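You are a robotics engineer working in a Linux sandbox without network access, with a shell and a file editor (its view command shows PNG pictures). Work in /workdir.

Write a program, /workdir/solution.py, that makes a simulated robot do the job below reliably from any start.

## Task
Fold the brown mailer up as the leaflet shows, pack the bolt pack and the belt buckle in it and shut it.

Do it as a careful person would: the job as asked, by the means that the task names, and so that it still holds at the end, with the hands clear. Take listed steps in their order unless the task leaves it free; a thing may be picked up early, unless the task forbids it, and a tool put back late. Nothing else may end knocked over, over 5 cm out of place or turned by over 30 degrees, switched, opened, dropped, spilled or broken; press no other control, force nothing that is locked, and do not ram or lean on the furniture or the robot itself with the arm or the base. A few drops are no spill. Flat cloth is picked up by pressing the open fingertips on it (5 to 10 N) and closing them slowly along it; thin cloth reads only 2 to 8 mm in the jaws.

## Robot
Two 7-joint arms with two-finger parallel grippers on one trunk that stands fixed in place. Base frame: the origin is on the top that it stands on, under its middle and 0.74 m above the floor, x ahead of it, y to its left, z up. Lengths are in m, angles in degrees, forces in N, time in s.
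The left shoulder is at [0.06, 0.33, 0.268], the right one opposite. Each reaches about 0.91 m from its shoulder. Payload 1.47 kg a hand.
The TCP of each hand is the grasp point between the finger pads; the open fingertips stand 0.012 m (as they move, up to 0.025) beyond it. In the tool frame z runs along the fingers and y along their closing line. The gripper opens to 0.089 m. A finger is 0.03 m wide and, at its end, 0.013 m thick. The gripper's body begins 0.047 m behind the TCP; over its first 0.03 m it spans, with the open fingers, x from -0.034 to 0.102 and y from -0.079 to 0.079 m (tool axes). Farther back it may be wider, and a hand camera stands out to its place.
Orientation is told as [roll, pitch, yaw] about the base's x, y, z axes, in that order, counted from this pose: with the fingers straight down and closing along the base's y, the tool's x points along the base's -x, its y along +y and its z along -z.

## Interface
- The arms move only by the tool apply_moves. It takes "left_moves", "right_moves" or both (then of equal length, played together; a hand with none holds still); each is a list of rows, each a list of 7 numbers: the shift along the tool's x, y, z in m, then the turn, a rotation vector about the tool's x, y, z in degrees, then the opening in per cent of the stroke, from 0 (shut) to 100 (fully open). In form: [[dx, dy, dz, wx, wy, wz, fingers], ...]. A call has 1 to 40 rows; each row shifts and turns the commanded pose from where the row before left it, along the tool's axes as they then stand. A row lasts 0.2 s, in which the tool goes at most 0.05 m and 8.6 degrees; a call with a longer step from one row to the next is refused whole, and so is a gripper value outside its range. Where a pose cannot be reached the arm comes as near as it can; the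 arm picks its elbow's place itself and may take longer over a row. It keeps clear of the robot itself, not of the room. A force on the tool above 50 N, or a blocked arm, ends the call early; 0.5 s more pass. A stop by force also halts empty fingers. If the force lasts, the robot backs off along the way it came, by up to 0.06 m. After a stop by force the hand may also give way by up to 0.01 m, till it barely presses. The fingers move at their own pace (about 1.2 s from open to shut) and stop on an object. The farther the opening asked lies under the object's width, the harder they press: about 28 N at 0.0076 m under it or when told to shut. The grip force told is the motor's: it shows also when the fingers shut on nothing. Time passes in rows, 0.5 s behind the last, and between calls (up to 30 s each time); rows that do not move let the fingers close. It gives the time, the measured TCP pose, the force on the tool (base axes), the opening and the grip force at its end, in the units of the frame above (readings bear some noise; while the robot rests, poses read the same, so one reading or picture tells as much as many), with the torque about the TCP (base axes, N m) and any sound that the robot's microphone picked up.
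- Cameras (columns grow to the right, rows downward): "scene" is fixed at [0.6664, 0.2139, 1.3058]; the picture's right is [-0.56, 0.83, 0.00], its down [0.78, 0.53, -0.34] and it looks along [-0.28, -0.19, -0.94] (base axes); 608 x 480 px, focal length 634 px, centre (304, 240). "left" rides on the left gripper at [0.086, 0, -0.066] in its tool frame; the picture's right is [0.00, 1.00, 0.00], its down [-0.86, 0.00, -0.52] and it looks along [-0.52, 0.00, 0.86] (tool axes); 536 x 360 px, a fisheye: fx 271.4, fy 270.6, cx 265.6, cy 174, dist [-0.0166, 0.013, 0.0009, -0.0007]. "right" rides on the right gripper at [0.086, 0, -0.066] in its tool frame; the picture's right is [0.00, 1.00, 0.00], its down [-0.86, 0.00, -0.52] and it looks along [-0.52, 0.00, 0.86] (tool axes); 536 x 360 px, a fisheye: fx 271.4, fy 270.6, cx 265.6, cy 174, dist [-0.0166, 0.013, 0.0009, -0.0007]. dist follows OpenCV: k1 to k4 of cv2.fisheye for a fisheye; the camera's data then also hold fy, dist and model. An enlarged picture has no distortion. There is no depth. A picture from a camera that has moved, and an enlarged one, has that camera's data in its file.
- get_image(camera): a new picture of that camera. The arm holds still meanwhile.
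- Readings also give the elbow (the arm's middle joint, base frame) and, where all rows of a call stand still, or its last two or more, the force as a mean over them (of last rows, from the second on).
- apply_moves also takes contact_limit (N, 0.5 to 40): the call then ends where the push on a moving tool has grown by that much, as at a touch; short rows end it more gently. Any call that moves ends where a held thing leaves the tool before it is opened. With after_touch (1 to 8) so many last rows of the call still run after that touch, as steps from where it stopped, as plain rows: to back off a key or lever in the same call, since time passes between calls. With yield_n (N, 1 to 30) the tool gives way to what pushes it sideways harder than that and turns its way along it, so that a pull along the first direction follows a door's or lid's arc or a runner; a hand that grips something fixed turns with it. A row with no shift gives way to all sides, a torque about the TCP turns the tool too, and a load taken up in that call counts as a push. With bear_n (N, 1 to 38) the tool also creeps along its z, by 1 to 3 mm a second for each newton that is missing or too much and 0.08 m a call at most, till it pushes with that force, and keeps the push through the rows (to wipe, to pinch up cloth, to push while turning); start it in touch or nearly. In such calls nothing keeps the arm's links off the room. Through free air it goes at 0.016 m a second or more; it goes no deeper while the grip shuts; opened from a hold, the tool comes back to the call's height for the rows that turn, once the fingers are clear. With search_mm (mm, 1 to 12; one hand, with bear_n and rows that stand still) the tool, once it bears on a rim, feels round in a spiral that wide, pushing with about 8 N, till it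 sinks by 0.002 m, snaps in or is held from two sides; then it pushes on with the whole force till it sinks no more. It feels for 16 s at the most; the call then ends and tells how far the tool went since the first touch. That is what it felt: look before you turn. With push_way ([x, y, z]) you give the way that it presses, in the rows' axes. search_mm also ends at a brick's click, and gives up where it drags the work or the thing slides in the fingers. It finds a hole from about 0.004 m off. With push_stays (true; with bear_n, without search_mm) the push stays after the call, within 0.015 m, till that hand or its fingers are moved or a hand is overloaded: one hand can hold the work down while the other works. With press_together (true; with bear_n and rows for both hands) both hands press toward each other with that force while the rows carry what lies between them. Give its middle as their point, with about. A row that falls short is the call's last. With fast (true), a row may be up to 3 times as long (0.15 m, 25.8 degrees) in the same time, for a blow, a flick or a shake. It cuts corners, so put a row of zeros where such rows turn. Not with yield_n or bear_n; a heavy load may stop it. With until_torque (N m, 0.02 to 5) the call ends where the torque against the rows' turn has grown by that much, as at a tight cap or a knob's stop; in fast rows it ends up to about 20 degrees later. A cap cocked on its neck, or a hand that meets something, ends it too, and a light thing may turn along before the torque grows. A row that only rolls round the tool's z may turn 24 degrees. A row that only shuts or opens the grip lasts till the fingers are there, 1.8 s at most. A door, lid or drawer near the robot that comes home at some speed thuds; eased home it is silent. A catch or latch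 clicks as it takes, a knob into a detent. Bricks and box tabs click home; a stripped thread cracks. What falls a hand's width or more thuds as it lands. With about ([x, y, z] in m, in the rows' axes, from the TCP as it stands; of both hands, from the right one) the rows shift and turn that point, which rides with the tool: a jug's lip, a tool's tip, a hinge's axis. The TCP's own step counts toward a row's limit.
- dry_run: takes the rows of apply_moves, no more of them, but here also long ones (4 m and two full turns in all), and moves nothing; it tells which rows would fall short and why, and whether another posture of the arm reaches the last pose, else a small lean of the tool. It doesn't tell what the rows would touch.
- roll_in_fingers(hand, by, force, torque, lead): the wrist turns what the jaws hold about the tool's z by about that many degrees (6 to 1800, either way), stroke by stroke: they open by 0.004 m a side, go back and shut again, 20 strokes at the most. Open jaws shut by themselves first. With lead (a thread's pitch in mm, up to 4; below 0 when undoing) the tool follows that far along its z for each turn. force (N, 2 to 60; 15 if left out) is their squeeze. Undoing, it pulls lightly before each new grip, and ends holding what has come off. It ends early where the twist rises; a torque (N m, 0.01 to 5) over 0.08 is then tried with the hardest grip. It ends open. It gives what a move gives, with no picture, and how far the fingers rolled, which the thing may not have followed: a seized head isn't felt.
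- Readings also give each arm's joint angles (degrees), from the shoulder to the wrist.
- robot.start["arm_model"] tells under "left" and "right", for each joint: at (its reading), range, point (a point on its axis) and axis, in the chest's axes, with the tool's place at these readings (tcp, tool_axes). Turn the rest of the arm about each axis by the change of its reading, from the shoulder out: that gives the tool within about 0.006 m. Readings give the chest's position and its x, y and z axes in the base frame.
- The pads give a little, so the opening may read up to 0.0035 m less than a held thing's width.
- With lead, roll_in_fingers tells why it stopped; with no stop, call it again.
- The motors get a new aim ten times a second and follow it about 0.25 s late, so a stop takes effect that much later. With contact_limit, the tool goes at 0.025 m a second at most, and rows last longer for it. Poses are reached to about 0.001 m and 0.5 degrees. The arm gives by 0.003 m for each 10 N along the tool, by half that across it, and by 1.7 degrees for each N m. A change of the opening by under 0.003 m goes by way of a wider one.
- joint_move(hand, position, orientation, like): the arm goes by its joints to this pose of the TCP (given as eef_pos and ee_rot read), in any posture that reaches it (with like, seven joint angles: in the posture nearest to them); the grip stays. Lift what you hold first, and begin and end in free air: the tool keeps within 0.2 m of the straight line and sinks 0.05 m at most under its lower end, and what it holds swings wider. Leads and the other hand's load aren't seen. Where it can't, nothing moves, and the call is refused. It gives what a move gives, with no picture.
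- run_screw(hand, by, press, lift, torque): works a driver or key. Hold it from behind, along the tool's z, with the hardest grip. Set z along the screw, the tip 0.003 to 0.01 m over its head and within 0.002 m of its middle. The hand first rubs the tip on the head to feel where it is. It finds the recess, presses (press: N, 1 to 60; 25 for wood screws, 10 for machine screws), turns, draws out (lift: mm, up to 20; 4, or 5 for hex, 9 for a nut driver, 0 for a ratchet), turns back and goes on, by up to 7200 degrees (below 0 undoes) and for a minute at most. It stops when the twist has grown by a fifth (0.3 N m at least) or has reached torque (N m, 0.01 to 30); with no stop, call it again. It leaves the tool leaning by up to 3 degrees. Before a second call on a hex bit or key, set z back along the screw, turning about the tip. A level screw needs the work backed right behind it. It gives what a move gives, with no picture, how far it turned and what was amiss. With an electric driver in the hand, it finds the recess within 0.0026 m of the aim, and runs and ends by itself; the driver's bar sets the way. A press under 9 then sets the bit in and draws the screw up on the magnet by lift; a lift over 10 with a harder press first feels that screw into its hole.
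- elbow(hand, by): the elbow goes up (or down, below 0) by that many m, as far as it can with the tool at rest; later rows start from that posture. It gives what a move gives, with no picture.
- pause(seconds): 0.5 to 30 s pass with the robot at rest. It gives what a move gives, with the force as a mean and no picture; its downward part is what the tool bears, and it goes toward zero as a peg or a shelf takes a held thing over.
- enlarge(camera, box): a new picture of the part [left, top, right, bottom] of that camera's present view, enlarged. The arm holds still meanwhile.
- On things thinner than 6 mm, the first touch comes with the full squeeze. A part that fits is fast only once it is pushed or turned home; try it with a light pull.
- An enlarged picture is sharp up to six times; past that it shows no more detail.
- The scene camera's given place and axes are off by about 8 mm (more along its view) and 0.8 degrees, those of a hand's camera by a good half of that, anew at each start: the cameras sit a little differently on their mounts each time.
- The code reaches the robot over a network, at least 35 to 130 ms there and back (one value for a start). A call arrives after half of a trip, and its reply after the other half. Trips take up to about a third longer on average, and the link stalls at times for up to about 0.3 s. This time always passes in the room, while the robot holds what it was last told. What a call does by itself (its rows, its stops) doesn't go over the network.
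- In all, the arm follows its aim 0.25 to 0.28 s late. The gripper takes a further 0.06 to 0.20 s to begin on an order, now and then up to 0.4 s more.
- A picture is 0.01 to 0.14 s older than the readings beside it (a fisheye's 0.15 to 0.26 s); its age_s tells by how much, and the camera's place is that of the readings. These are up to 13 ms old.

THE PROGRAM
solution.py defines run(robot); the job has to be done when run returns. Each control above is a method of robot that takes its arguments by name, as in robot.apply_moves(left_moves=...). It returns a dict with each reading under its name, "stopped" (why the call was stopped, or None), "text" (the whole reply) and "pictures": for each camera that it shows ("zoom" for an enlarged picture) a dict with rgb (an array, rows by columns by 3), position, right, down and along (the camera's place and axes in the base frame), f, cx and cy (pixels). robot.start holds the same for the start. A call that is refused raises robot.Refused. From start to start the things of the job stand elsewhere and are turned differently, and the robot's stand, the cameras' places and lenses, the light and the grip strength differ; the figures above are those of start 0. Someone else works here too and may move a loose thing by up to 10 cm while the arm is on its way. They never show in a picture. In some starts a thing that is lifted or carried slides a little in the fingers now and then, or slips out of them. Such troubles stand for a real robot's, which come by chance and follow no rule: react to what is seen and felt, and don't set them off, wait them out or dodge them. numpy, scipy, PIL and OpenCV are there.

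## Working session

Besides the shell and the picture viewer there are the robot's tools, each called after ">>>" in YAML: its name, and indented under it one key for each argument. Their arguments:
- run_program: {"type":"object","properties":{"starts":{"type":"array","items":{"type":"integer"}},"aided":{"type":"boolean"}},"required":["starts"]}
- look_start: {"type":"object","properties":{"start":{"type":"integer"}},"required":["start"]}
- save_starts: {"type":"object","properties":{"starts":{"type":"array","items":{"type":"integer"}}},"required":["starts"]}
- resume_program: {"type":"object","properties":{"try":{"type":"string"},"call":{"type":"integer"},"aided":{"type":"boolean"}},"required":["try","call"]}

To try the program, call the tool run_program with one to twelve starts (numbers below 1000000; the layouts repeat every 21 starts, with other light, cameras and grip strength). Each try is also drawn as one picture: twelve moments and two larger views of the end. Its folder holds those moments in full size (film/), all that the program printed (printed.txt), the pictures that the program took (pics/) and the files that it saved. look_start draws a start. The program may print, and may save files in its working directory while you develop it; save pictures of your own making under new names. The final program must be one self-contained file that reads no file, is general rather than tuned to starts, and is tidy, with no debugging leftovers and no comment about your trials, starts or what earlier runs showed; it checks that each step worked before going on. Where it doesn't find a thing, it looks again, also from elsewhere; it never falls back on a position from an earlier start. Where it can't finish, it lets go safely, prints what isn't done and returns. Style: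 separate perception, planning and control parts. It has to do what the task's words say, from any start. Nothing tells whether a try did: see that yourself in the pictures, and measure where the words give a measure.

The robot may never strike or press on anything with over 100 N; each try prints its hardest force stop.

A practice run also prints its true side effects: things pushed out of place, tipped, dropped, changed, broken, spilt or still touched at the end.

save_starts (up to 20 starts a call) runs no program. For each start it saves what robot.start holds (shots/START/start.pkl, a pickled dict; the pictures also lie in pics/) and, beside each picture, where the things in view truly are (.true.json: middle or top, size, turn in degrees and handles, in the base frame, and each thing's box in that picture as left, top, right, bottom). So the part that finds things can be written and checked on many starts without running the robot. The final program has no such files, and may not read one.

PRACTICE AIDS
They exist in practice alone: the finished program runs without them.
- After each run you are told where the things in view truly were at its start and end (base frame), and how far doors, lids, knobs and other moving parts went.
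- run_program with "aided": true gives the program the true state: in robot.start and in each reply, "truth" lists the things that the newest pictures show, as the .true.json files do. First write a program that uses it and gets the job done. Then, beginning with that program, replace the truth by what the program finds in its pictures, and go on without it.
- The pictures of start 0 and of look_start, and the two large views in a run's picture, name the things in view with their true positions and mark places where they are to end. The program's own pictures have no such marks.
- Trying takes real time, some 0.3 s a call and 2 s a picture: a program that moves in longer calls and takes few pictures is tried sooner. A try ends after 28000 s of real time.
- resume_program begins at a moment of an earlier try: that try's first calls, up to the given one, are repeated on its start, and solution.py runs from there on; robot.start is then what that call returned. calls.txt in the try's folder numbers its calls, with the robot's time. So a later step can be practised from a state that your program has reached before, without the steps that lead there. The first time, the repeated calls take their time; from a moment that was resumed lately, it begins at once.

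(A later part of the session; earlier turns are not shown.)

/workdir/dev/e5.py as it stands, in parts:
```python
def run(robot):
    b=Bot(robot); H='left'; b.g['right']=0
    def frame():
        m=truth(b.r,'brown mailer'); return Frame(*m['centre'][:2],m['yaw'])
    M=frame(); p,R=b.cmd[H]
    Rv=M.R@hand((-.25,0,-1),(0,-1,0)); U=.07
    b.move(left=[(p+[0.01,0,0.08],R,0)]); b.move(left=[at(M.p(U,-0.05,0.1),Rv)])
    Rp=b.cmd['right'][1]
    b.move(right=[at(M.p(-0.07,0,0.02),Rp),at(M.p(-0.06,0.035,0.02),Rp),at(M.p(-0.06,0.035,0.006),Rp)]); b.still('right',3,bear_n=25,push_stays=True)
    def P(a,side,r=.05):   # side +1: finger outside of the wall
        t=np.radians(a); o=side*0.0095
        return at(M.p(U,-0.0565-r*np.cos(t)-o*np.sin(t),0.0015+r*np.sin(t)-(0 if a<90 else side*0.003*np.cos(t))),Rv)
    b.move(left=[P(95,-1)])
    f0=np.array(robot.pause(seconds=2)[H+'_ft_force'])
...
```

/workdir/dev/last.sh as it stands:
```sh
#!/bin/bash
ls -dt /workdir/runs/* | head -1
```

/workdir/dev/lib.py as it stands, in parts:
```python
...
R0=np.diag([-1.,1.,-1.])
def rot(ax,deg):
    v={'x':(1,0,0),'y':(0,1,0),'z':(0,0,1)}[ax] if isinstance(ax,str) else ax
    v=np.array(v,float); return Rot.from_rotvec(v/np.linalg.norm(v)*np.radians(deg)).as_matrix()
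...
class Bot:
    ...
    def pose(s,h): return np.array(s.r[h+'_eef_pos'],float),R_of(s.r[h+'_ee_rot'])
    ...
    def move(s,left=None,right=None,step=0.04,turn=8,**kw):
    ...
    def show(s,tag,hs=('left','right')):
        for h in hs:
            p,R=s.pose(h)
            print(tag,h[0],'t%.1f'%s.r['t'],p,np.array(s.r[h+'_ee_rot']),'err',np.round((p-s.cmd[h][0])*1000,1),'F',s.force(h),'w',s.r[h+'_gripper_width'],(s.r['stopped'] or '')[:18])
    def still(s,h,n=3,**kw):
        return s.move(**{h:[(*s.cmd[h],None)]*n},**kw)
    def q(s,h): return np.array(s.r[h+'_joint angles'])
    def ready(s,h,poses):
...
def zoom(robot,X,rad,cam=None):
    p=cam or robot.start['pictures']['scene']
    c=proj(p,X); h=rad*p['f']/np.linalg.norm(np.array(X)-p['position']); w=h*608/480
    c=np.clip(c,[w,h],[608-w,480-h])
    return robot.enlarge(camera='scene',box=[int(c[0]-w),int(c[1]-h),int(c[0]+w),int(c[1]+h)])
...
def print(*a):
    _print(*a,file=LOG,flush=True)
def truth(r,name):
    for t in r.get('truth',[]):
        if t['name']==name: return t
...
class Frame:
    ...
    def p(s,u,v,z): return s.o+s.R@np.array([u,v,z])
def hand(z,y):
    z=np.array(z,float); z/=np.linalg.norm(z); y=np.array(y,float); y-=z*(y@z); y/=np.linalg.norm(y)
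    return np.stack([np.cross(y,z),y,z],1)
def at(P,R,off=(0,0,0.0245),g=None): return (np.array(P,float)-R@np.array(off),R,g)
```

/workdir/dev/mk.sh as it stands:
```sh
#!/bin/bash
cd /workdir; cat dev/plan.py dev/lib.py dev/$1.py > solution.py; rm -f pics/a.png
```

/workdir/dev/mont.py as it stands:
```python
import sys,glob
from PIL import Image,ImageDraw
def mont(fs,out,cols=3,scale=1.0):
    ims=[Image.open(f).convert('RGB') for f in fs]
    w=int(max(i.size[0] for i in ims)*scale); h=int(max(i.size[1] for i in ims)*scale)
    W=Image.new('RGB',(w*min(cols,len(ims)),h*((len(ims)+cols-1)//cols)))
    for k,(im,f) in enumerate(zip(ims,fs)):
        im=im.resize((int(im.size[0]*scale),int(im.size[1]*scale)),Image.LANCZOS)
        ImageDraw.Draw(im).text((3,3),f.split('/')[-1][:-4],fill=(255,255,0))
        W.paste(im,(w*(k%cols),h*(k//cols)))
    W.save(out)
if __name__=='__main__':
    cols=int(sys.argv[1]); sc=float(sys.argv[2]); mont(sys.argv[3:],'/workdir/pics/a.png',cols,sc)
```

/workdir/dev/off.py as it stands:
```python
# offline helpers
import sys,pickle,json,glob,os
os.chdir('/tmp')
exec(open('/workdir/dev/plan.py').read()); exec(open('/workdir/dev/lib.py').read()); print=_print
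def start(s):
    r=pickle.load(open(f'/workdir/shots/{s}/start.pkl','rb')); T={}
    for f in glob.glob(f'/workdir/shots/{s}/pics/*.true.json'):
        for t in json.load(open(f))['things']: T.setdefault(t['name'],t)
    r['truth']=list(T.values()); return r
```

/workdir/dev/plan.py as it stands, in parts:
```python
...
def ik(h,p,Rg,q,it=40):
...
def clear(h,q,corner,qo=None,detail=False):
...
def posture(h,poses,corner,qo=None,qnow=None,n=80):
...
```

>>> resume_program:
  try: "014_start11"
  call: 45
  aided: true

```text
start 11: the program crashed; ended at 154 s after 1 calls; force stops 0; side effects: kit box is still touched; picture: runs/015_start11/film.png
truly, at the start (base frame, m): brown mailer middle [0.238, 0.043, 0.002], turned 63.0 degrees; bolt pack middle [0.139, -0.243, 0.009], turned 129.0 degrees; brown mailer inside top [0.234, 0.045, 0.003], turned 63.0 degrees; belt buckle middle [0.179, 0.375, 0.011], turned -35.0 degrees; brown mailer front wall middle [0.316, 0.003, 0.002], turned to 0.0 degrees (shut 90.0, open 0.0); brown mailer left front ear middle [0.262, -0.099, 0.002], turned to -0.0 degrees (shut 90.0, open 0.0); brown mailer right inner wall middle [0.326, 0.216, 0.002], turned to 0.0 degrees (shut 90.0, open 0.0); brown mailer right wall top middle [0.311, 0.185, 0.002], turned to 0.0 degrees (shut 90.0, open 0.0); brown mailer right front ear middle [0.367, 0.106, 0.002], turned to -0.0 degrees (shut 90.0, open 0.0); brown mailer right outer wall middle [0.295, 0.154, 0.002], turned to -0.0 degrees (shut 90.0, open 0.0); brown mailer right back ear middle [0.213, 0.185, 0.002], turned to 0.0 degrees (shut 90.0, open 0.0); brown mailer left outer wall middle [0.181, -0.068, 0.002], turned to -0.0 degrees (shut 90.0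, open 0.0); brown mailer left wall top middle [0.165, -0.099, 0.002], turned to 0.0 degrees (shut 90.0, open 0.0); brown mailer left inner wall middle [0.149, -0.13, 0.002], turned to 0.0 degrees (shut 90.0, open 0.0); brown mailer right lid wing middle [0.13, 0.217, 0.002], turned to 0.0 degrees (shut 90.0, open 0.0); brown mailer back wall middle [0.159, 0.083, 0.002], turned to -0.0 degrees (shut 90.0, open 0.0)
truly, at the end (base frame, m): brown mailer middle [0.235, 0.05, 0.002], turned 66.0 degrees; bolt pack middle [0.139, -0.243, 0.009], turned 129.0 degrees; brown mailer inside top [0.231, 0.051, 0.003], turned 66.0 degrees; belt buckle middle [0.179, 0.375, 0.011], turned -35.0 degrees; brown mailer left outer wall middle [0.185, -0.065, 0.002], turned to 0.1 degrees (shut 90.0, open 0.0); brown mailer left front ear middle [0.25, -0.082, 0.03], turned to 0.0 degrees (shut 90.0, open 0.0); brown mailer left wall top middle [0.171, -0.097, 0.002], turned to -0.0 degrees (shut 90.0, open 0.0); brown mailer front wall middle [0.296, 0.023, 0.031], turned to 70.4 degrees (shut 90.0, open 0.0); brown mailer left back ear middle [0.11, -0.021, 0.002], turned to 0.1 degrees (shut 90.0, open 0.0); brown mailer back wall middle [0.154, 0.085, 0.002], turned to 0.0 degrees (shut 90.0, open 0.0); brown mailer left inner wall middle [0.157, -0.128, 0.002], turned to -0.0 degrees (shut 90.0, open 0.0); brown mailer right front ear middle [0.342, 0.128, 0.03], turned to -0.0 degrees (shut 90.0, open 0.0); brown mailer left lid wing middle [0.033, 0.024, 0.002], turned to 0.0 degrees (shut 90.0, open 0.0); brown mailer lid middle [0.075, 0.12, 0.002], turned to -0.0 degrees (shut 90.0, open 0.0); brown mailer right outer wall middle [0.285, 0.164, 0.002], turned to -0.0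 degrees (shut 90.0, open 0.0); brown mailer right wall top middle [0.299, 0.196, 0.002], turned to -0.0 degrees (shut 90.0, open 0.0)
truly, parts that move: brown mailer front wall turns from 90 (shut) to 0 (open) degrees: 0 at the start, 0 to 122 on the way, 70.4 at the end; brown mailer left front ear turns from 90 (shut) to 0 (open) degrees: -0 at the start, -0 to -0 on the way, 0 at the end; brown mailer right inner wall turns from 90 (shut) to 0 (open) degrees: 0 at the start, 0 to 0 on the way, -0 at the end; brown mailer right wall top turns from 90 (shut) to 0 (open) degrees: 0 at the start, 0 to 0 on the way, -0 at the end; brown mailer right front ear turns from 90 (shut) to 0 (open) degrees: -0 at the start, -0 to -0 on the way, -0 at the end; brown mailer right outer wall turns from 90 (shut) to 0 (open) degrees: -0 at the start, -0 to -0 on the way, -0 at the end; brown mailer right back ear turns from 90 (shut) to 0 (open) degrees: 0 at the start, 0 to 0 on the way, -0 at the end; brown mailer left outer wall turns from 90 (shut) to 0 (open) degrees: -0 at the start, -0 to 0.1 on the way, 0.1 at the end
Traceback (most recent call last):
  File "solution.py", line 209, in run
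    b.move(left=[(p+[0.01,0,0.08],R,0)]); b.move(left=[at(M.p(U,-0.05,0.1),Rv)])
                                          ~~~~~~^^^^^^^^^^^^^^^^^^^^^^^^^^^^^^^^
  File "solution.py", line 139, in move
    if not ok[0] or d['room']<0.005: raise RuntimeError('unsafe')
                                     ^^^^^^^^^^^^^^^^^^^^^^^^^^^^
RuntimeError: unsafe
```

```bash
cd /workdir; d=$(dev/last.sh); echo $d; cat $d/log.txt; ls $d/pics
```

```text
/workdir/runs/015_start11
   WARN left [ True] {'room': -0.005, 'pole': 0.113, 'table': 0.202, 'self': 0.132, 'other': 0.06} [ 92. -31. -59. 154. -19.  41. 117.]
ls: cannot access '/workdir/runs/015_start11/pics': No such file or directory
```

```bash
cd /workdir; cat > dev/map.py <<'E'
exec(open('/workdir/dev/off.py').read())
import time
def best(h,p,R,C,n=120):
    g=np.random.default_rng(0)
    s=np.c_[g.uniform(-120,170,n),g.uniform(-70,70,n),g.uniform(-150,150,n),g.uniform(90,160,n),g.uniform(-100,100,n),g.uniform(20,120,n),g.uniform(-150,150,n)]
    q,ok=ik(h,p,R,s); q=q[ok]
    if not len(q): return -1,None
    c=clear(h,q,C); k=np.argmax(c); return c[k],q[k]
for h,C in(('left',(.31,.39)),('left',(.36,.39)),('left',(.36,.44)),('right',(.36,.39))):
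    print(h,C); ys=np.arange(-.2,.41,.05)*(1 if h=='left' else -1); print('     ',' '.join('%4d'%round(y*100) for y in ys))
    for x in(.15,.2,.25,.3,.35,.4):
        row=[]
        for y in ys:
            b=max((best(h,*at((x,y,.03),rot('z',a)@R0)[:2],C,50) for a in(90,180,270)),key=lambda t:t[0]); row.append(b)
        print('%.2f '%x,' '.join('%4d'%round(b[0]*1000) if b[0]>-1 else '   .' for b in row), None if row[4][1] is None else np.round(row[4][1]))
E
time python3 dev/map.py
```

```text
left (0.31, 0.39)
       -20  -15  -10   -5    0    5   10   15   20   25   30   35   40
0.15   109   77   53   21   18   21   43   17    1   -3  -24  -48  -42 [  68.   20.    9.  123.  175.  -38. -100.]
0.20   110  104   76   54   53   44   49   31   28   -6  -48  -47  -17 [  61.   22.    8.  119.  175.  -39. -108.]
0.25   111  101  105   92   85   69   60   34   34   29    1   -4   17 [ 50.  26.  13. 114. 171. -41. 159.]
0.30   111   99  106  102   86   82   67   45   41   30   36   35   34 [ 49.  30.   7. 107. 175. -44. 149.]
0.35   111   98   85   85   91   88   73   59   45   43   40   36   39 [ 28.  38.  31.  99. 155. -50. 160.]
0.40   111   99   90  109   94   95   79   67   81   62   55   87   84 [ 40.  41.   6.  87. 175. -52. 138.]
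left (0.36, 0.39)
       -20  -15  -10   -5    0    5   10   15   20   25   30   35   40
0.15    98   77   53   21   18   21   50   34    1   -3  -16  -32  -32 [  68.   20.    9.  123.  175.  -38. -100.]
0.20    95   79   71   54   53   44   57   34   28    6  -47  -48  -38 [  61.   22.    8.  119.  175.  -39. -108.]
0.25    89   79   88   83   74   70   66   44   41   42    1   -4    1 [-45. -10. 107. 147.  18.  32. 137.]
0.30    87   81   91   83   81   70   69   48   44   43   36   32   22 [-53. -23. 109. 140.  36.  38.  27.]
0.35    90   83   77   70   84   75   73   60   47   43   40   36   38 [ 28.  38.  31.  99. 155. -50. 160.]
0.40    89   85   80   89   76   78   77   64   64   60   53   67   52 [ 18.  48.  43.  90. 143. -57. 162.]
left (0.36, 0.44)
       -20  -15  -10   -5    0    5   10   15   20   25   30   35   40
0.15    98   77   53   21   18   21   50   34    1   -3  -16  -32  -14 [  68.   20.    9.  123.  175.  -38. -100.]
0.20   103  113   76   54   53   54   71   68   28   28   -9  -16   -8 [  61.   22.    8.  119.  175.  -39. -108.]
0.25   106  109   96   96   96   79   88   50   64   44   10   12   29 [-80.  -3. 141. 147.   4.  30.  57.]
0.30   107  108  102  100  108  101   86   86   63   55   56   56   44 [-70. -12. 126. 141.  18.  33. -49.]
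0.35   107  109   98  102  100  100   91   90   66   60   56   56   54 [-69. -25. 118. 133.  36.  40.  23.]
0.40   107  110   99  103  100  100  100   98   85   69   58   67   76 [ 15.  19.  29. 127. -15.  37. -35.]
right (0.36, 0.39)
        20   15   10    5    0   -5  -10  -15  -20  -25  -30  -35  -40
0.15   107   77   53   21   18   21   53   65    1   -3  -16  -32   12 [  68.   20.    9.  123.  175.  -38. -100.]
0.20   129  113   76   54   53   54   76   91   54   28   15   12   41 [  61.   22.    8.  119.  175.  -39. -108.]
0.25   137  137  115   99   98   99  110  133   78   73   38   60   61 [-115.   -3.  175.  147.    0.   30.   60.]
0.30   137  137  137  137  137  137  137  109  123  116  100   96   87 [-121.   -7.  175.  142.    1.   32.   53.]
0.35   137  137  137  137  137  137  137  127  137  127  137  127  122 [-126.  -12.  175.  135.    2.   33.   47.]
0.40   141  141  141  141  141  141  141  141  138  132  141  141  141 [-131.  -17.  175.  127.    2.   36.   42.]
real	0m22.563s
user	0m22.543s
sys	0m0.108s
```

```bash
cd /workdir; python3 - <<'E'
s=open('dev/e5.py').read()
s=s.replace("Rv=M.R@hand((-.25,0,-1),(0,-1,0)); U=.07","Rv=M.R@hand((-.1,0,-1),(0,-1,0)); U=.07")
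s=s.replace("b.move(left=[(p+[0.01,0,0.08],R,0)]); b.move(left=[at(M.p(U,-0.05,0.1),Rv)])","""b.move(left=[(p+[0.03,0,0.2],R,0)])
    b.ready(H,[at(M.p(U,-0.1,0.25),Rv),at(M.p(U,-0.13,0.03),Rv),at(M.p(U,0,0.02),Rv),at(M.p(.14,-0.07,0.03),Rv)])
    b.move(left=[at(M.p(U,-0.05,0.1),Rv)])""")
open('dev/e5.py','w').write(s)
E
dev/mk.sh e5
python3 - <<'E'
exec(open('/workdir/dev/off.py').read())
M=Frame(.236,.05,66);U=.07;C=(.36,.54)
Rp=M.R@hand((0,0,-1),(-1,0,0)); qo,_=ik('right',*at(M.p(-.06,.035,.003),Rp)[:2],[2,-43,52,139,34,74,62])
for t in(0,.1,.2):
  for y in (1,-1):
    Rv=M.R@hand((-t,0,-1),(0,y,0))
    print(t,y,posture('left',[at(M.p(U,-0.1,0.25),Rv),at(M.p(U,-0.13,0.03),Rv),at(M.p(U,0,0.02),Rv),at(M.p(.14,-0.07,0.03),Rv)],C,qo[0],np.array([65,51,-51,69,28,126,78.])))
E
```

```text
0 1 (array([ 89.7975, -23.1687, -42.0157, 125.6754, -16.018 ,  72.6202, -58.9341]), np.float64(-0.007931640073635542), np.float64(-0.007931640073635542))
0 -1 (array([ 65.188 , -17.86  , -21.4343, 126.0889,  -6.8185,  70.7339, 112.9583]), np.float64(0.015089762070851817), np.float64(0.015089762070851817))
0.1 1 (array([ 85.848 , -24.8235, -41.401 , 127.6201, -11.5938,  69.6179, -63.2653]), np.float64(0.0002656247955556551), np.float64(0.0002656247955556551))
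0.1 -1 (array([ 63.9394, -19.5884, -23.2084, 127.8714,  -2.3178,  68.4975, 108.6432]), np.float64(0.02690708644409654), np.float64(0.02690708644409654))
0.2 1 (array([ 89.4073, -29.1932, -46.6234, 129.269 , -11.1197,  67.7017, -64.2473]), np.float64(0.009959065305276932), np.float64(0.009959065305276932))
0.2 -1 (array([ 61.1543, -20.6843, -23.6669, 129.489 ,   3.033 ,  66.7294, 103.5244]), np.float64(0.03921054929276297), np.float64(0.03921054929276297))
```

```bash
cd /workdir; sed -i 's/hand((-.1,0,-1)/hand((-.2,0,-1)/' dev/e5.py; dev/mk.sh e5
```

```text
(no output)
```

>>> resume_program:
  try: "014_start11"
  call: 45
  aided: true

```text
start 11: the program crashed; ended at 161 s after 4 calls; force stops 1, the hardest at 50 N; side effects: kit box is still touched; picture: runs/016_start11/film.png
truly, at the start (base frame, m): brown mailer middle [0.238, 0.043, 0.002], turned 63.0 degrees; bolt pack middle [0.139, -0.243, 0.009], turned 129.0 degrees; brown mailer inside top [0.234, 0.045, 0.003], turned 63.0 degrees; belt buckle middle [0.179, 0.375, 0.011], turned -35.0 degrees; brown mailer front wall middle [0.316, 0.003, 0.002], turned to 0.0 degrees (shut 90.0, open 0.0); brown mailer left front ear middle [0.262, -0.099, 0.002], turned to -0.0 degrees (shut 90.0, open 0.0); brown mailer right inner wall middle [0.326, 0.216, 0.002], turned to 0.0 degrees (shut 90.0, open 0.0); brown mailer right wall top middle [0.311, 0.185, 0.002], turned to 0.0 degrees (shut 90.0, open 0.0); brown mailer right front ear middle [0.367, 0.106, 0.002], turned to -0.0 degrees (shut 90.0, open 0.0); brown mailer right outer wall middle [0.295, 0.154, 0.002], turned to -0.0 degrees (shut 90.0, open 0.0); brown mailer right back ear middle [0.213, 0.185, 0.002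], turned to 0.0 degrees (shut 90.0, open 0.0); brown mailer left outer wall middle [0.181, -0.068, 0.002], turned to -0.0 degrees (shut 90.0, open 0.0); brown mailer left wall top middle [0.165, -0.099, 0.002], turned to 0.0 degrees (shut 90.0, open 0.0); brown mailer left inner wall middle [0.149, -0.13, 0.002], turned to 0.0 degrees (shut 90.0, open 0.0); brown mailer right lid wing middle [0.13, 0.217, 0.002], turned to 0.0 degrees (shut 90.0, open 0.0); brown mailer back wall middle [0.159, 0.083, 0.002], turned to -0.0 degrees (shut 90.0, open 0.0)
truly, at the end (base frame, m): brown mailer middle [0.235, 0.049, 0.002], turned 66.0 degrees; bolt pack middle [0.139, -0.243, 0.009], turned 129.0 degrees; brown mailer inside top [0.231, 0.051, 0.003], turned 66.0 degrees; belt buckle middle [0.179, 0.375, 0.011], turned -35.0 degrees; brown mailer left outer wall middle [0.185, -0.065, 0.002], turned to 0.2 degrees (shut 90.0, open 0.0); brown mailer left back ear middle [0.109, -0.021, 0.002], turned to 0.1 degrees (shut 90.0, open 0.0); brown mailer back wall middle [0.154, 0.085, 0.002], turned to 0.0 degrees (shut 90.0, open 0.0); brown mailer left wall top middle [0.171, -0.097, 0.002], turned to -0.0 degrees (shut 90.0, open 0.0); brown mailer right front ear middle [0.342, 0.128, 0.03], turned to -0.0 degrees (shut 90.0, open 0.0); brown mailer left front ear middle [0.25, -0.083, 0.03], turned to 0.0 degrees (shut 90.0, open 0.0); brown mailer front wall middle [0.296, 0.022, 0.031], turned to 70.4 degrees (shut 90.0, open 0.0); brown mailer left inner wall middle [0.157, -0.128, 0.002], turned to -0.0 degrees (shut 90.0, open 0.0); brown mailer right outer wall middle [0.285, 0.164, 0.002], turned to 0.0 degrees (shut 90.0, open 0.0); brown mailer left lid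 wing middle [0.033, 0.023, 0.002], turned to 0.0 degrees (shut 90.0, open 0.0); brown mailer lid middle [0.075, 0.119, 0.002], turned to -0.0 degrees (shut 90.0, open 0.0); brown mailer right wall top middle [0.299, 0.196, 0.002], turned to -0.0 degrees (shut 90.0, open 0.0)
truly, parts that move: brown mailer front wall turns from 90 (shut) to 0 (open) degrees: 0 at the start, 0 to 70.4 on the way, 70.4 at the end; brown mailer left front ear turns from 90 (shut) to 0 (open) degrees: -0 at the start, -0 to -0 on the way, 0 at the end; brown mailer right inner wall turns from 90 (shut) to 0 (open) degrees: 0 at the start, 0 to 0 on the way, -0 at the end; brown mailer right wall top turns from 90 (shut) to 0 (open) degrees: 0 at the start, 0 to 0 on the way, -0 at the end; brown mailer right front ear turns from 90 (shut) to 0 (open) degrees: -0 at the start, -0 to -0 on the way, -0 at the end; brown mailer right outer wall turns from 90 (shut) to 0 (open) degrees: -0 at the start, -0 to -0 on the way, 0 at the end; brown mailer right back ear turns from 90 (shut) to 0 (open) degrees: 0 at the start, 0 to 0 on the way, -0 at the end; brown mailer left outer wall turns from 90 (shut) to 0 (open) degrees: -0 at the start, -0 to 0.2 on the way, 0.2 at the end
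Traceback (most recent call last):
  File "solution.py", line 213, in run
    b.move(right=[at(M.p(-0.07,0,0.02),Rp),at(M.p(-0.06,0.035,0.02),Rp),at(M.p(-0.06,0.035,0.006),Rp)]); b.still('right',3,bear_n=25,push_stays=True)
    ~~~~~~^^^^^^^^^^^^^^^^^^^^^^^^^^^^^^^^^^^^^^^^^^^^^^^^^^^^^^^^^^^^^^^^^^^^^^^^^^^^^^^^^^^^^^^^^^^^^
  File "solution.py", line 155, in move
    if getattr(s,'off',0) and getattr(s,'strict',1): raise RuntimeError('off')
                                                     ^^^^^^^^^^^^^^^^^^^^^^^^^
RuntimeError: off
```

```bash
cd /workdir; d=$(dev/last.sh); echo $d; cat $d/log.txt; ls $d/pics
```

```text
/workdir/runs/016_start11
ready left [ 63. -21. -25. 130.   2.  67. 104.] score 0.038 clear 0.038 way 0.054 low 0.26
   ! stopped in row 3 (right hand): the force on the tool passed its limit at 50 N (the readings are from after the stop); the commanded pose is now the measured one
ls: cannot access '/workdir/runs/016_start11/pics': No such file or directory
```

```bash
cd /workdir; python3 - <<'E'
s=open('dev/lib.py').read()
s=s.replace("    def q(s,h):","""    def unpin(s,h,d=0.02):
        p,R=s.pose(h); s.r=s.robot.apply_moves(**{h+'_moves':[[*map(float,R.T@np.array([0,0,d])),0,0,0,s.g[h]]]}); s.cmd[h]=s.pose(h); print('unpin',np.round((s.cmd[h][0]-p)*1000,1))
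    def pin(s,h,n=20):
        s.still(h,3,bear_n=n,push_stays=True); s.show('pin',[h])
    def q(s,h):""")
open('dev/lib.py','w').write(s)
s=open('dev/e5.py').read()
s=s.replace("b.move(right=[at(M.p(-0.07,0,0.02),Rp),at(M.p(-0.06,0.035,0.02),Rp),at(M.p(-0.06,0.035,0.006),Rp)]); b.still('right',3,bear_n=25,push_stays=True)","b.unpin('right'); b.move(right=[at(M.p(-0.06,0.035,0.02),Rp),at(M.p(-0.06,0.035,0.008),Rp)]); b.pin('right',25)")
open('dev/e5.py','w').write(s)
E
dev/mk.sh e5
```

```text
(no output)
```

>>> resume_program:
  try: "014_start11"
  call: 45
  aided: true

```text
start 11: the program crashed; ended at 201 s after 28 calls; force stops 0; side effects: kit box is still touched; kit box front is still touched; picture: runs/017_start11/film.png
truly, at the start (base frame, m): brown mailer middle [0.238, 0.043, 0.002], turned 63.0 degrees; bolt pack middle [0.139, -0.243, 0.009], turned 129.0 degrees; brown mailer inside top [0.234, 0.045, 0.003], turned 63.0 degrees; belt buckle middle [0.179, 0.375, 0.011], turned -35.0 degrees; brown mailer front wall middle [0.316, 0.003, 0.002], turned to 0.0 degrees (shut 90.0, open 0.0); brown mailer left front ear middle [0.262, -0.099, 0.002], turned to -0.0 degrees (shut 90.0, open 0.0); brown mailer right inner wall middle [0.326, 0.216, 0.002], turned to 0.0 degrees (shut 90.0, open 0.0); brown mailer right wall top middle [0.311, 0.185, 0.002], turned to 0.0 degrees (shut 90.0, open 0.0); brown mailer right front ear middle [0.367, 0.106, 0.002], turned to -0.0 degrees (shut 90.0, open 0.0); brown mailer right outer wall middle [0.295, 0.154, 0.002], turned to -0.0 degrees (shut 90.0, open 0.0); brown mailer right back ear middle [0.213, 0.185, 0.002], turned to 0.0 degrees (shut 90.0, open 0.0); brown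 mailer left outer wall middle [0.181, -0.068, 0.002], turned to -0.0 degrees (shut 90.0, open 0.0); brown mailer left wall top middle [0.165, -0.099, 0.002], turned to 0.0 degrees (shut 90.0, open 0.0); brown mailer left inner wall middle [0.149, -0.13, 0.002], turned to 0.0 degrees (shut 90.0, open 0.0); brown mailer right lid wing middle [0.13, 0.217, 0.002], turned to 0.0 degrees (shut 90.0, open 0.0); brown mailer back wall middle [0.159, 0.083, 0.002], turned to -0.0 degrees (shut 90.0, open 0.0)
truly, at the end (base frame, m): brown mailer middle [0.235, 0.054, 0.002], turned 68.0 degrees; bolt pack middle [0.139, -0.243, 0.009], turned 129.0 degrees; brown mailer inside top [0.231, 0.056, 0.003], turned 68.0 degrees; belt buckle middle [0.179, 0.375, 0.011], turned -35.0 degrees; brown mailer right front ear middle [0.311, 0.147, 0.024], turned to -8.6 degrees (shut 90.0, open 0.0); brown mailer front wall middle [0.265, 0.042, 0.022], turned to 140.0 degrees (shut 90.0, open 0.0); brown mailer left outer wall middle [0.187, -0.061, 0.002], turned to 0.0 degrees (shut 90.0, open 0.0); brown mailer left back ear middle [0.111, -0.019, 0.002], turned to 0.1 degrees (shut 90.0, open 0.0); brown mailer back wall middle [0.153, 0.088, 0.002], turned to 0.0 degrees (shut 90.0, open 0.0); brown mailer right outer wall middle [0.282, 0.17, 0.002], turned to 0.0 degrees (shut 90.0, open 0.0); brown mailer left front ear middle [0.225, -0.065, 0.024], turned to -8.6 degrees (shut 90.0, open 0.0); brown mailer left wall top middle [0.174, -0.094, 0.002], turned to -0.0 degrees (shut 90.0, open 0.0); brown mailer right wall top middle [0.295, 0.203, 0.002], turned to -0.0 degrees (shut 90.0, open 0.0); brown mailer right back ear middle [0.197, 0.194, 0.002], turned to 0.0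 degrees (shut 90.0, open 0.0); brown mailer right inner wall middle [0.308, 0.234, 0.002], turned to -0.0 degrees (shut 90.0, open 0.0); brown mailer left inner wall middle [0.161, -0.125, 0.002], turned to -0.0 degrees (shut 90.0, open 0.0)
truly, parts that move: brown mailer front wall turns from 90 (shut) to 0 (open) degrees: 0 at the start, 0 to 140 on the way, 140 at the end; brown mailer left front ear turns from 90 (shut) to 0 (open) degrees: -0 at the start, -8.6 to -0 on the way, -8.6 at the end; brown mailer right inner wall turns from 90 (shut) to 0 (open) degrees: 0 at the start, 0 to 0 on the way, -0 at the end; brown mailer right wall top turns from 90 (shut) to 0 (open) degrees: 0 at the start, 0 to 0 on the way, -0 at the end; brown mailer right front ear turns from 90 (shut) to 0 (open) degrees: -0 at the start, -8.6 to -0 on the way, -8.6 at the end; brown mailer right outer wall turns from 90 (shut) to 0 (open) degrees: -0 at the start, -0 to 0.1 on the way, 0 at the end; brown mailer right back ear turns from 90 (shut) to 0 (open) degrees: 0 at the start, 0 to 0 on the way, 0 at the end; brown mailer left outer wall turns from 90 (shut) to 0 (open) degrees: -0 at the start, -0 to 0.1 on the way, 0 at the end
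Traceback (most recent call last):
  File "solution.py", line 229, in run
    b.move(left=[P(x,1) for x in np.linspace(60,a,5)],step=.015); rep(a); b.move(left=[P(x,1) for x in np.linspace(a,50,5)],step=.02); print('  back',angles(b.r))
    ~~~~~~^^^^^^^^^^^^^^^^^^^^^^^^^^^^^^^^^^^^^^^^^^^^^^^^^^^^^^
  File "solution.py", line 155, in move
    if getattr(s,'off',0) and getattr(s,'strict',1): raise RuntimeError('off')
                                                     ^^^^^^^^^^^^^^^^^^^^^^^^^
RuntimeError: off
```

```bash
cd /workdir; d=$(dev/last.sh); echo $d; cat $d/log.txt; ls $d/pics
```

```text
/workdir/runs/017_start11
ready left [ 63. -21. -25. 130.   2.  67. 104.] score 0.038 clear 0.038 way 0.054 low 0.26
unpin [-2.1 -6.5 10.8]
pin r t162.0 [0.1792 0.0114 0.0268] [ -0.1  -0.1 153.1] err [0. 0. 0.] F [-5.2 -9.6 28.3] w 0.0 
60 [-0.7 -0.2 -0.9] M[0.236, 0.051, 0.002] y66.0 t0 fw=57
  back M[0.236, 0.051, 0.002] y66.0 t0 fw=57
50 [ 0.3  0.5 -0.4] M[0.236, 0.051, 0.002] y66.0 t0 fw=46
  back M[0.236, 0.051, 0.002] y66.0 t0 fw=56
35 [-0.6 -0.1 -0.5] M[0.236, 0.051, 0.002] y66.0 t0 fw=31
  back M[0.236, 0.051, 0.002] y66.0 t0 fw=51
20 [ 0.2  0.8 -0.3] M[0.236, 0.052, 0.002] y66.0 t0 fw=16
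  back M[0.236, 0.052, 0.002] y66.0 t0 fw=36
90 [ 2.1 -2.  -0.6] M[0.236, 0.052, 0.002] y66.0 t0 fw=94
  back M[0.236, 0.052, 0.002] y66.0 t0 fw=64
130 [-0.5 -2.6 -0.4] M[0.235, 0.054, 0.002] y68.0 t0 fw=128
  back M[0.235, 0.054, 0.002] y68.0 t0 fw=70
   OFF ['left']
ls: cannot access '/workdir/runs/017_start11/pics': No such file or directory
```

```bash
cd /workdir
ls runs/*/pics/*zoom.png | head -50; cat runs/002_start11/pics/00*zoom.json | head -c 600
```

```text
runs/002_start1/pics/001_zoom.png
runs/002_start1/pics/002_zoom.png
runs/002_start1/pics/003_zoom.png
runs/002_start1/pics/004_zoom.png
runs/002_start1/pics/005_zoom.png
runs/002_start11/pics/001_zoom.png
runs/002_start11/pics/002_zoom.png
runs/002_start11/pics/003_zoom.png
runs/002_start11/pics/004_zoom.png
runs/002_start11/pics/005_zoom.png
runs/002_start8/pics/001_zoom.png
runs/002_start8/pics/002_zoom.png
runs/002_start8/pics/003_zoom.png
runs/002_start8/pics/004_zoom.png
runs/002_start8/pics/005_zoom.png
runs/003_start11/pics/002_zoom.png
runs/003_start11/pics/006_zoom.png
runs/003_start11/pics/025_zoom.png
runs/003_start11/pics/044_zoom.png
runs/004_start11/pics/006_zoom.png
runs/004_start11/pics/018_zoom.png
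runs/004_start11/pics/022_zoom.png
runs/004_start11/pics/025_zoom.png
runs/004_start11/pics/029_zoom.png
runs/005_start11/pics/009_zoom.png
runs/005_start11/pics/021_zoom.png
runs/005_start11/pics/028_zoom.png
runs/005_start11/pics/032_zoom.png
runs/008_start14/pics/008_zoom.png
runs/008_start14/pics/013_zoom.png
runs/008_start14/pics/020_zoom.png
runs/008_start14/pics/024_zoom.png
runs/010_start11/pics/039_zoom.png
runs/010_start11/pics/061_zoom.png
runs/013_start11/pics/011_zoom.png
runs/014_start11/pics/045_zoom.png
runs/014_start11/pics/066_zoom.png
{"position": [0.6306, -0.5304, 0.5815], "right": [0.8217, 0.5699, 0.0], "down": [0.3254, -0.4692, -0.821], "along": [-0.4679, 0.6746, -0.571], "f": 2197.0, "cx": 1122.5, "cy": 738.5, "age_s": 0.058}{"position": [0.6306, -0.5304, 0.5815], "right": [0.8217, 0.5699, 0.0], "down": [0.3254, -0.4692, -0.821], "along": [-0.4679, 0.6746, -0.571], "f": 2197.0, "cx": 780.3, "cy": 775.4, "age_s": 0.072}{"position": [0.6306, -0.5304, 0.5815], "right": [0.8217, 0.5699, 0.0], "down": [0.3254, -0.4692, -0.821], "along": [-0.4679, 0.6746, -0.571], "f": 2197.0, "cx": 1075.7, "cy": 406.2, "age_s": 0.065}{"posit
```

```bash
cd /workdir; python3 dev/mont.py 3 0.7 shots/13/pics/000_scene.png shots/34/pics/000_scene.png shots/2/pics/000_scene.png shots/23/pics/000_scene.png shots/17/pics/000_scene.png shots/38/pics/000_scene.png
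```

```text
(no output)
```

View /workdir/pics/a.png

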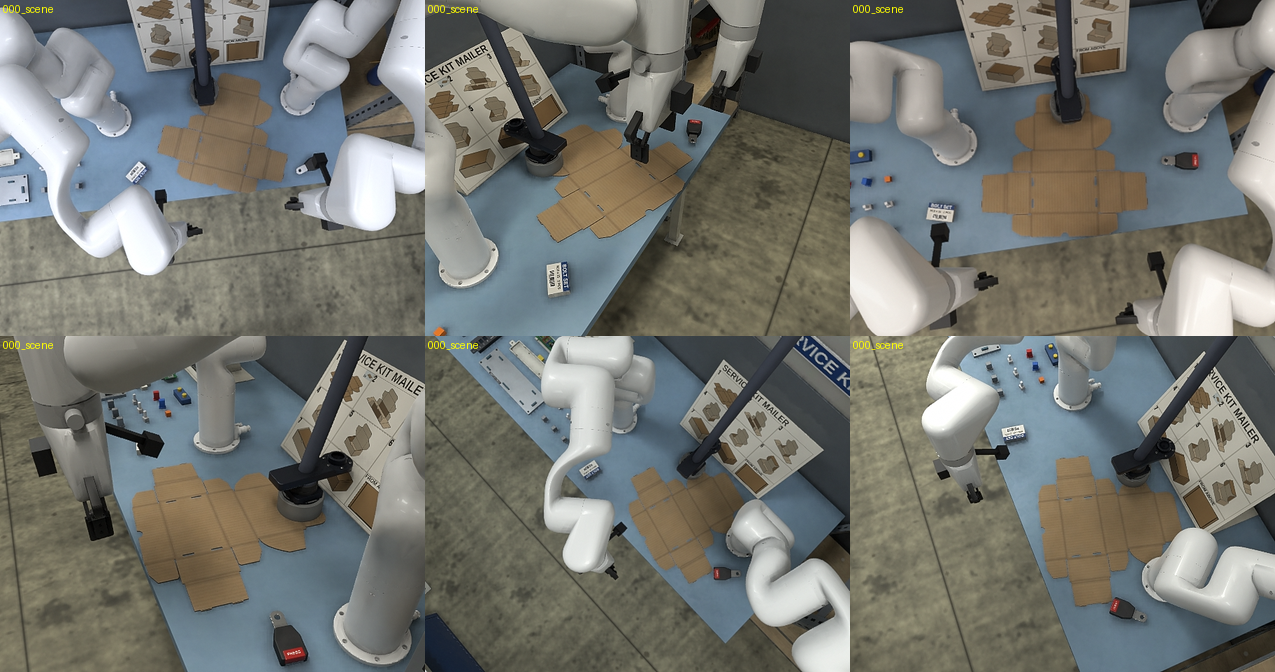

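```bash
cd /workdir; cat > dev/e6.py <<'E'
def run(robot):
    m=truth(robot.start,'brown mailer'); M=Frame(*m['centre'][:2],m['yaw'])
    for u,v in((0.075,0.2),(.13,0.04),(.07,-.06),(-.075,.2),(-.13,.04),(-.07,-.06),(0.19,0),(-.19,0)):
        zoom(robot,M.p(u,v,0),0.085)
E
dev/mk.sh e6
```

```text
(no output)
```

>>> run_program:
  starts: [2]
  aided: true

```text
start 2: the program ran to its end; ended at 1 s after 8 calls; force stops 0; side effects: none; picture: runs/018_start2/film.png
truly, at the start (base frame, m): brown mailer middle [0.24, -0.045, 0.002], turned 83.0 degrees; bolt pack middle [0.247, -0.382, 0.009], turned 75.0 degrees; brown mailer inside top [0.236, -0.045, 0.003], turned 83.0 degrees; belt buckle middle [0.2, 0.281, 0.011], turned 80.0 degrees; brown mailer right front ear middle [0.34, 0.058, 0.002], turned to -0.0 degrees (shut 90.0, open 0.0); brown mailer left front ear middle [0.311, -0.17, 0.002], turned to -0.0 degrees (shut 90.0, open 0.0); brown mailer front wall middle [0.327, -0.056, 0.002], turned to 0.0 degrees (shut 90.0, open 0.0); brown mailer right wall top middle [0.26, 0.114, 0.002], turned to 0.0 degrees (shut 90.0, open 0.0); brown mailer right inner wall middle [0.264, 0.148, 0.002], turned to 0.0 degrees (shut 90.0, open 0.0); brown mailer left inner wall middle [0.215, -0.238, 0.002], turned to 0.0 degrees (shut 90.0, open 0.0); brown mailer right outer wall middle [0.255, 0.079, 0.002], turned to -0.0 degrees (shut 90.0, open 0.0); brown mailer left wall top middle [0.219, -0.204, 0.002], turned to 0.0 degrees (shut 90.0, open 0.0); brown mailer left outer wall middle [0.224, -0.169, 0.002], turned to -0.0 degrees (shut 90.0, open 0.0); memory key middle [0.28, -0.519, 0.014], turned 82.0 degrees; brown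 mailer left back ear middle [0.139, -0.148, 0.002], turned to 0.0 degrees (shut 90.0, open 0.0); brown mailer right back ear middle [0.168, 0.08, 0.002], turned to 0.0 degrees (shut 90.0, open 0.0)
truly, at the end (base frame, m): brown mailer middle [0.24, -0.045, 0.002], turned 83.0 degrees; bolt pack middle [0.247, -0.382, 0.009], turned 75.0 degrees; brown mailer inside top [0.236, -0.045, 0.003], turned 83.0 degrees; belt buckle middle [0.2, 0.281, 0.011], turned 80.0 degrees; brown mailer right front ear middle [0.34, 0.058, 0.002], turned to -0.0 degrees (shut 90.0, open 0.0); brown mailer left front ear middle [0.311, -0.17, 0.002], turned to -0.0 degrees (shut 90.0, open 0.0); brown mailer front wall middle [0.327, -0.056, 0.002], turned to 0.0 degrees (shut 90.0, open 0.0); brown mailer right wall top middle [0.26, 0.114, 0.002], turned to 0.0 degrees (shut 90.0, open 0.0); brown mailer right inner wall middle [0.264, 0.148, 0.002], turned to 0.0 degrees (shut 90.0, open 0.0); brown mailer left inner wall middle [0.215, -0.238, 0.002], turned to 0.0 degrees (shut 90.0, open 0.0); brown mailer right outer wall middle [0.255, 0.079, 0.002], turned to -0.0 degrees (shut 90.0, open 0.0); brown mailer left wall top middle [0.219, -0.204, 0.002], turned to 0.0 degrees (shut 90.0, open 0.0); brown mailer left outer wall middle [0.224, -0.169, 0.002], turned to -0.0 degrees (shut 90.0, open 0.0); memory key middle [0.28, -0.519, 0.014], turned 82.0 degrees; brown mailer left back ear middle [0.139, -0.148, 0.002], turned to 0.0 degrees (shut 90.0, open 0.0); brown mailer right back ear middle [0.168, 0.08, 0.002], turned to 0.0 degrees (shut 90.0, open 0.0)
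truly, parts that move: brown mailer right front ear turns from 90 (shut) to 0 (open) degrees: -0 at the start, -0 to -0 on the way, -0 at the end; brown mailer left front ear turns from 90 (shut) to 0 (open) degrees: -0 at the start, -0 to -0 on the way, -0 at the end; brown mailer front wall turns from 90 (shut) to 0 (open) degrees: 0 at the start, 0 to 0 on the way, 0 at the end; brown mailer right wall top turns from 90 (shut) to 0 (open) degrees: 0 at the start, 0 to 0 on the way, 0 at the end; brown mailer right inner wall turns from 90 (shut) to 0 (open) degrees: 0 at the start, 0 to 0 on the way, 0 at the end; brown mailer left inner wall turns from 90 (shut) to 0 (open) degrees: 0 at the start, 0 to 0 on the way, 0 at the end; brown mailer right outer wall turns from 90 (shut) to 0 (open) degrees: -0 at the start, -0 to -0 on the way, -0 at the end; brown mailer left wall top turns from 90 (shut) to 0 (open) degrees: 0 at the start, 0 to 0 on the way, 0 at the end
```

```bash
cd /workdir; cat > dev/rect.py <<'E'
import numpy as np,json,glob,sys
from PIL import Image,ImageDraw
import cv2
d=sys.argv[1]; x,y,yaw=.24,-.045,83; S=2400
a=np.radians(yaw); U,V=np.meshgrid(np.arange(-.25,.25,1/S),np.arange(.30,-.14,-1/S))
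X=np.stack([x+U*np.cos(a)-V*np.sin(a),y+U*np.sin(a)+V*np.cos(a),0*U+.003],-1); out=np.zeros(U.shape+(3,),np.uint8)
for f in sorted(glob.glob(d+'/pics/*zoom.png')):
    p=json.load(open(f[:-3]+'json')); im=np.array(Image.open(f).convert('RGB')); D=X-p['position']; z=D@p['along']
    mx=(p['cx']+p['f']*(D@p['right'])/z).astype('f'); my=(p['cy']+p['f']*(D@p['down'])/z).astype('f')
    ok=(mx>1)&(mx<606)&(my>1)&(my<478); out[ok]=cv2.remap(im,mx,my,cv2.INTER_LINEAR)[ok]
Image.fromarray(out).save('pics/blank.png')
E
python3 dev/rect.py $(dev/last.sh)
```

```text
(no output)
```

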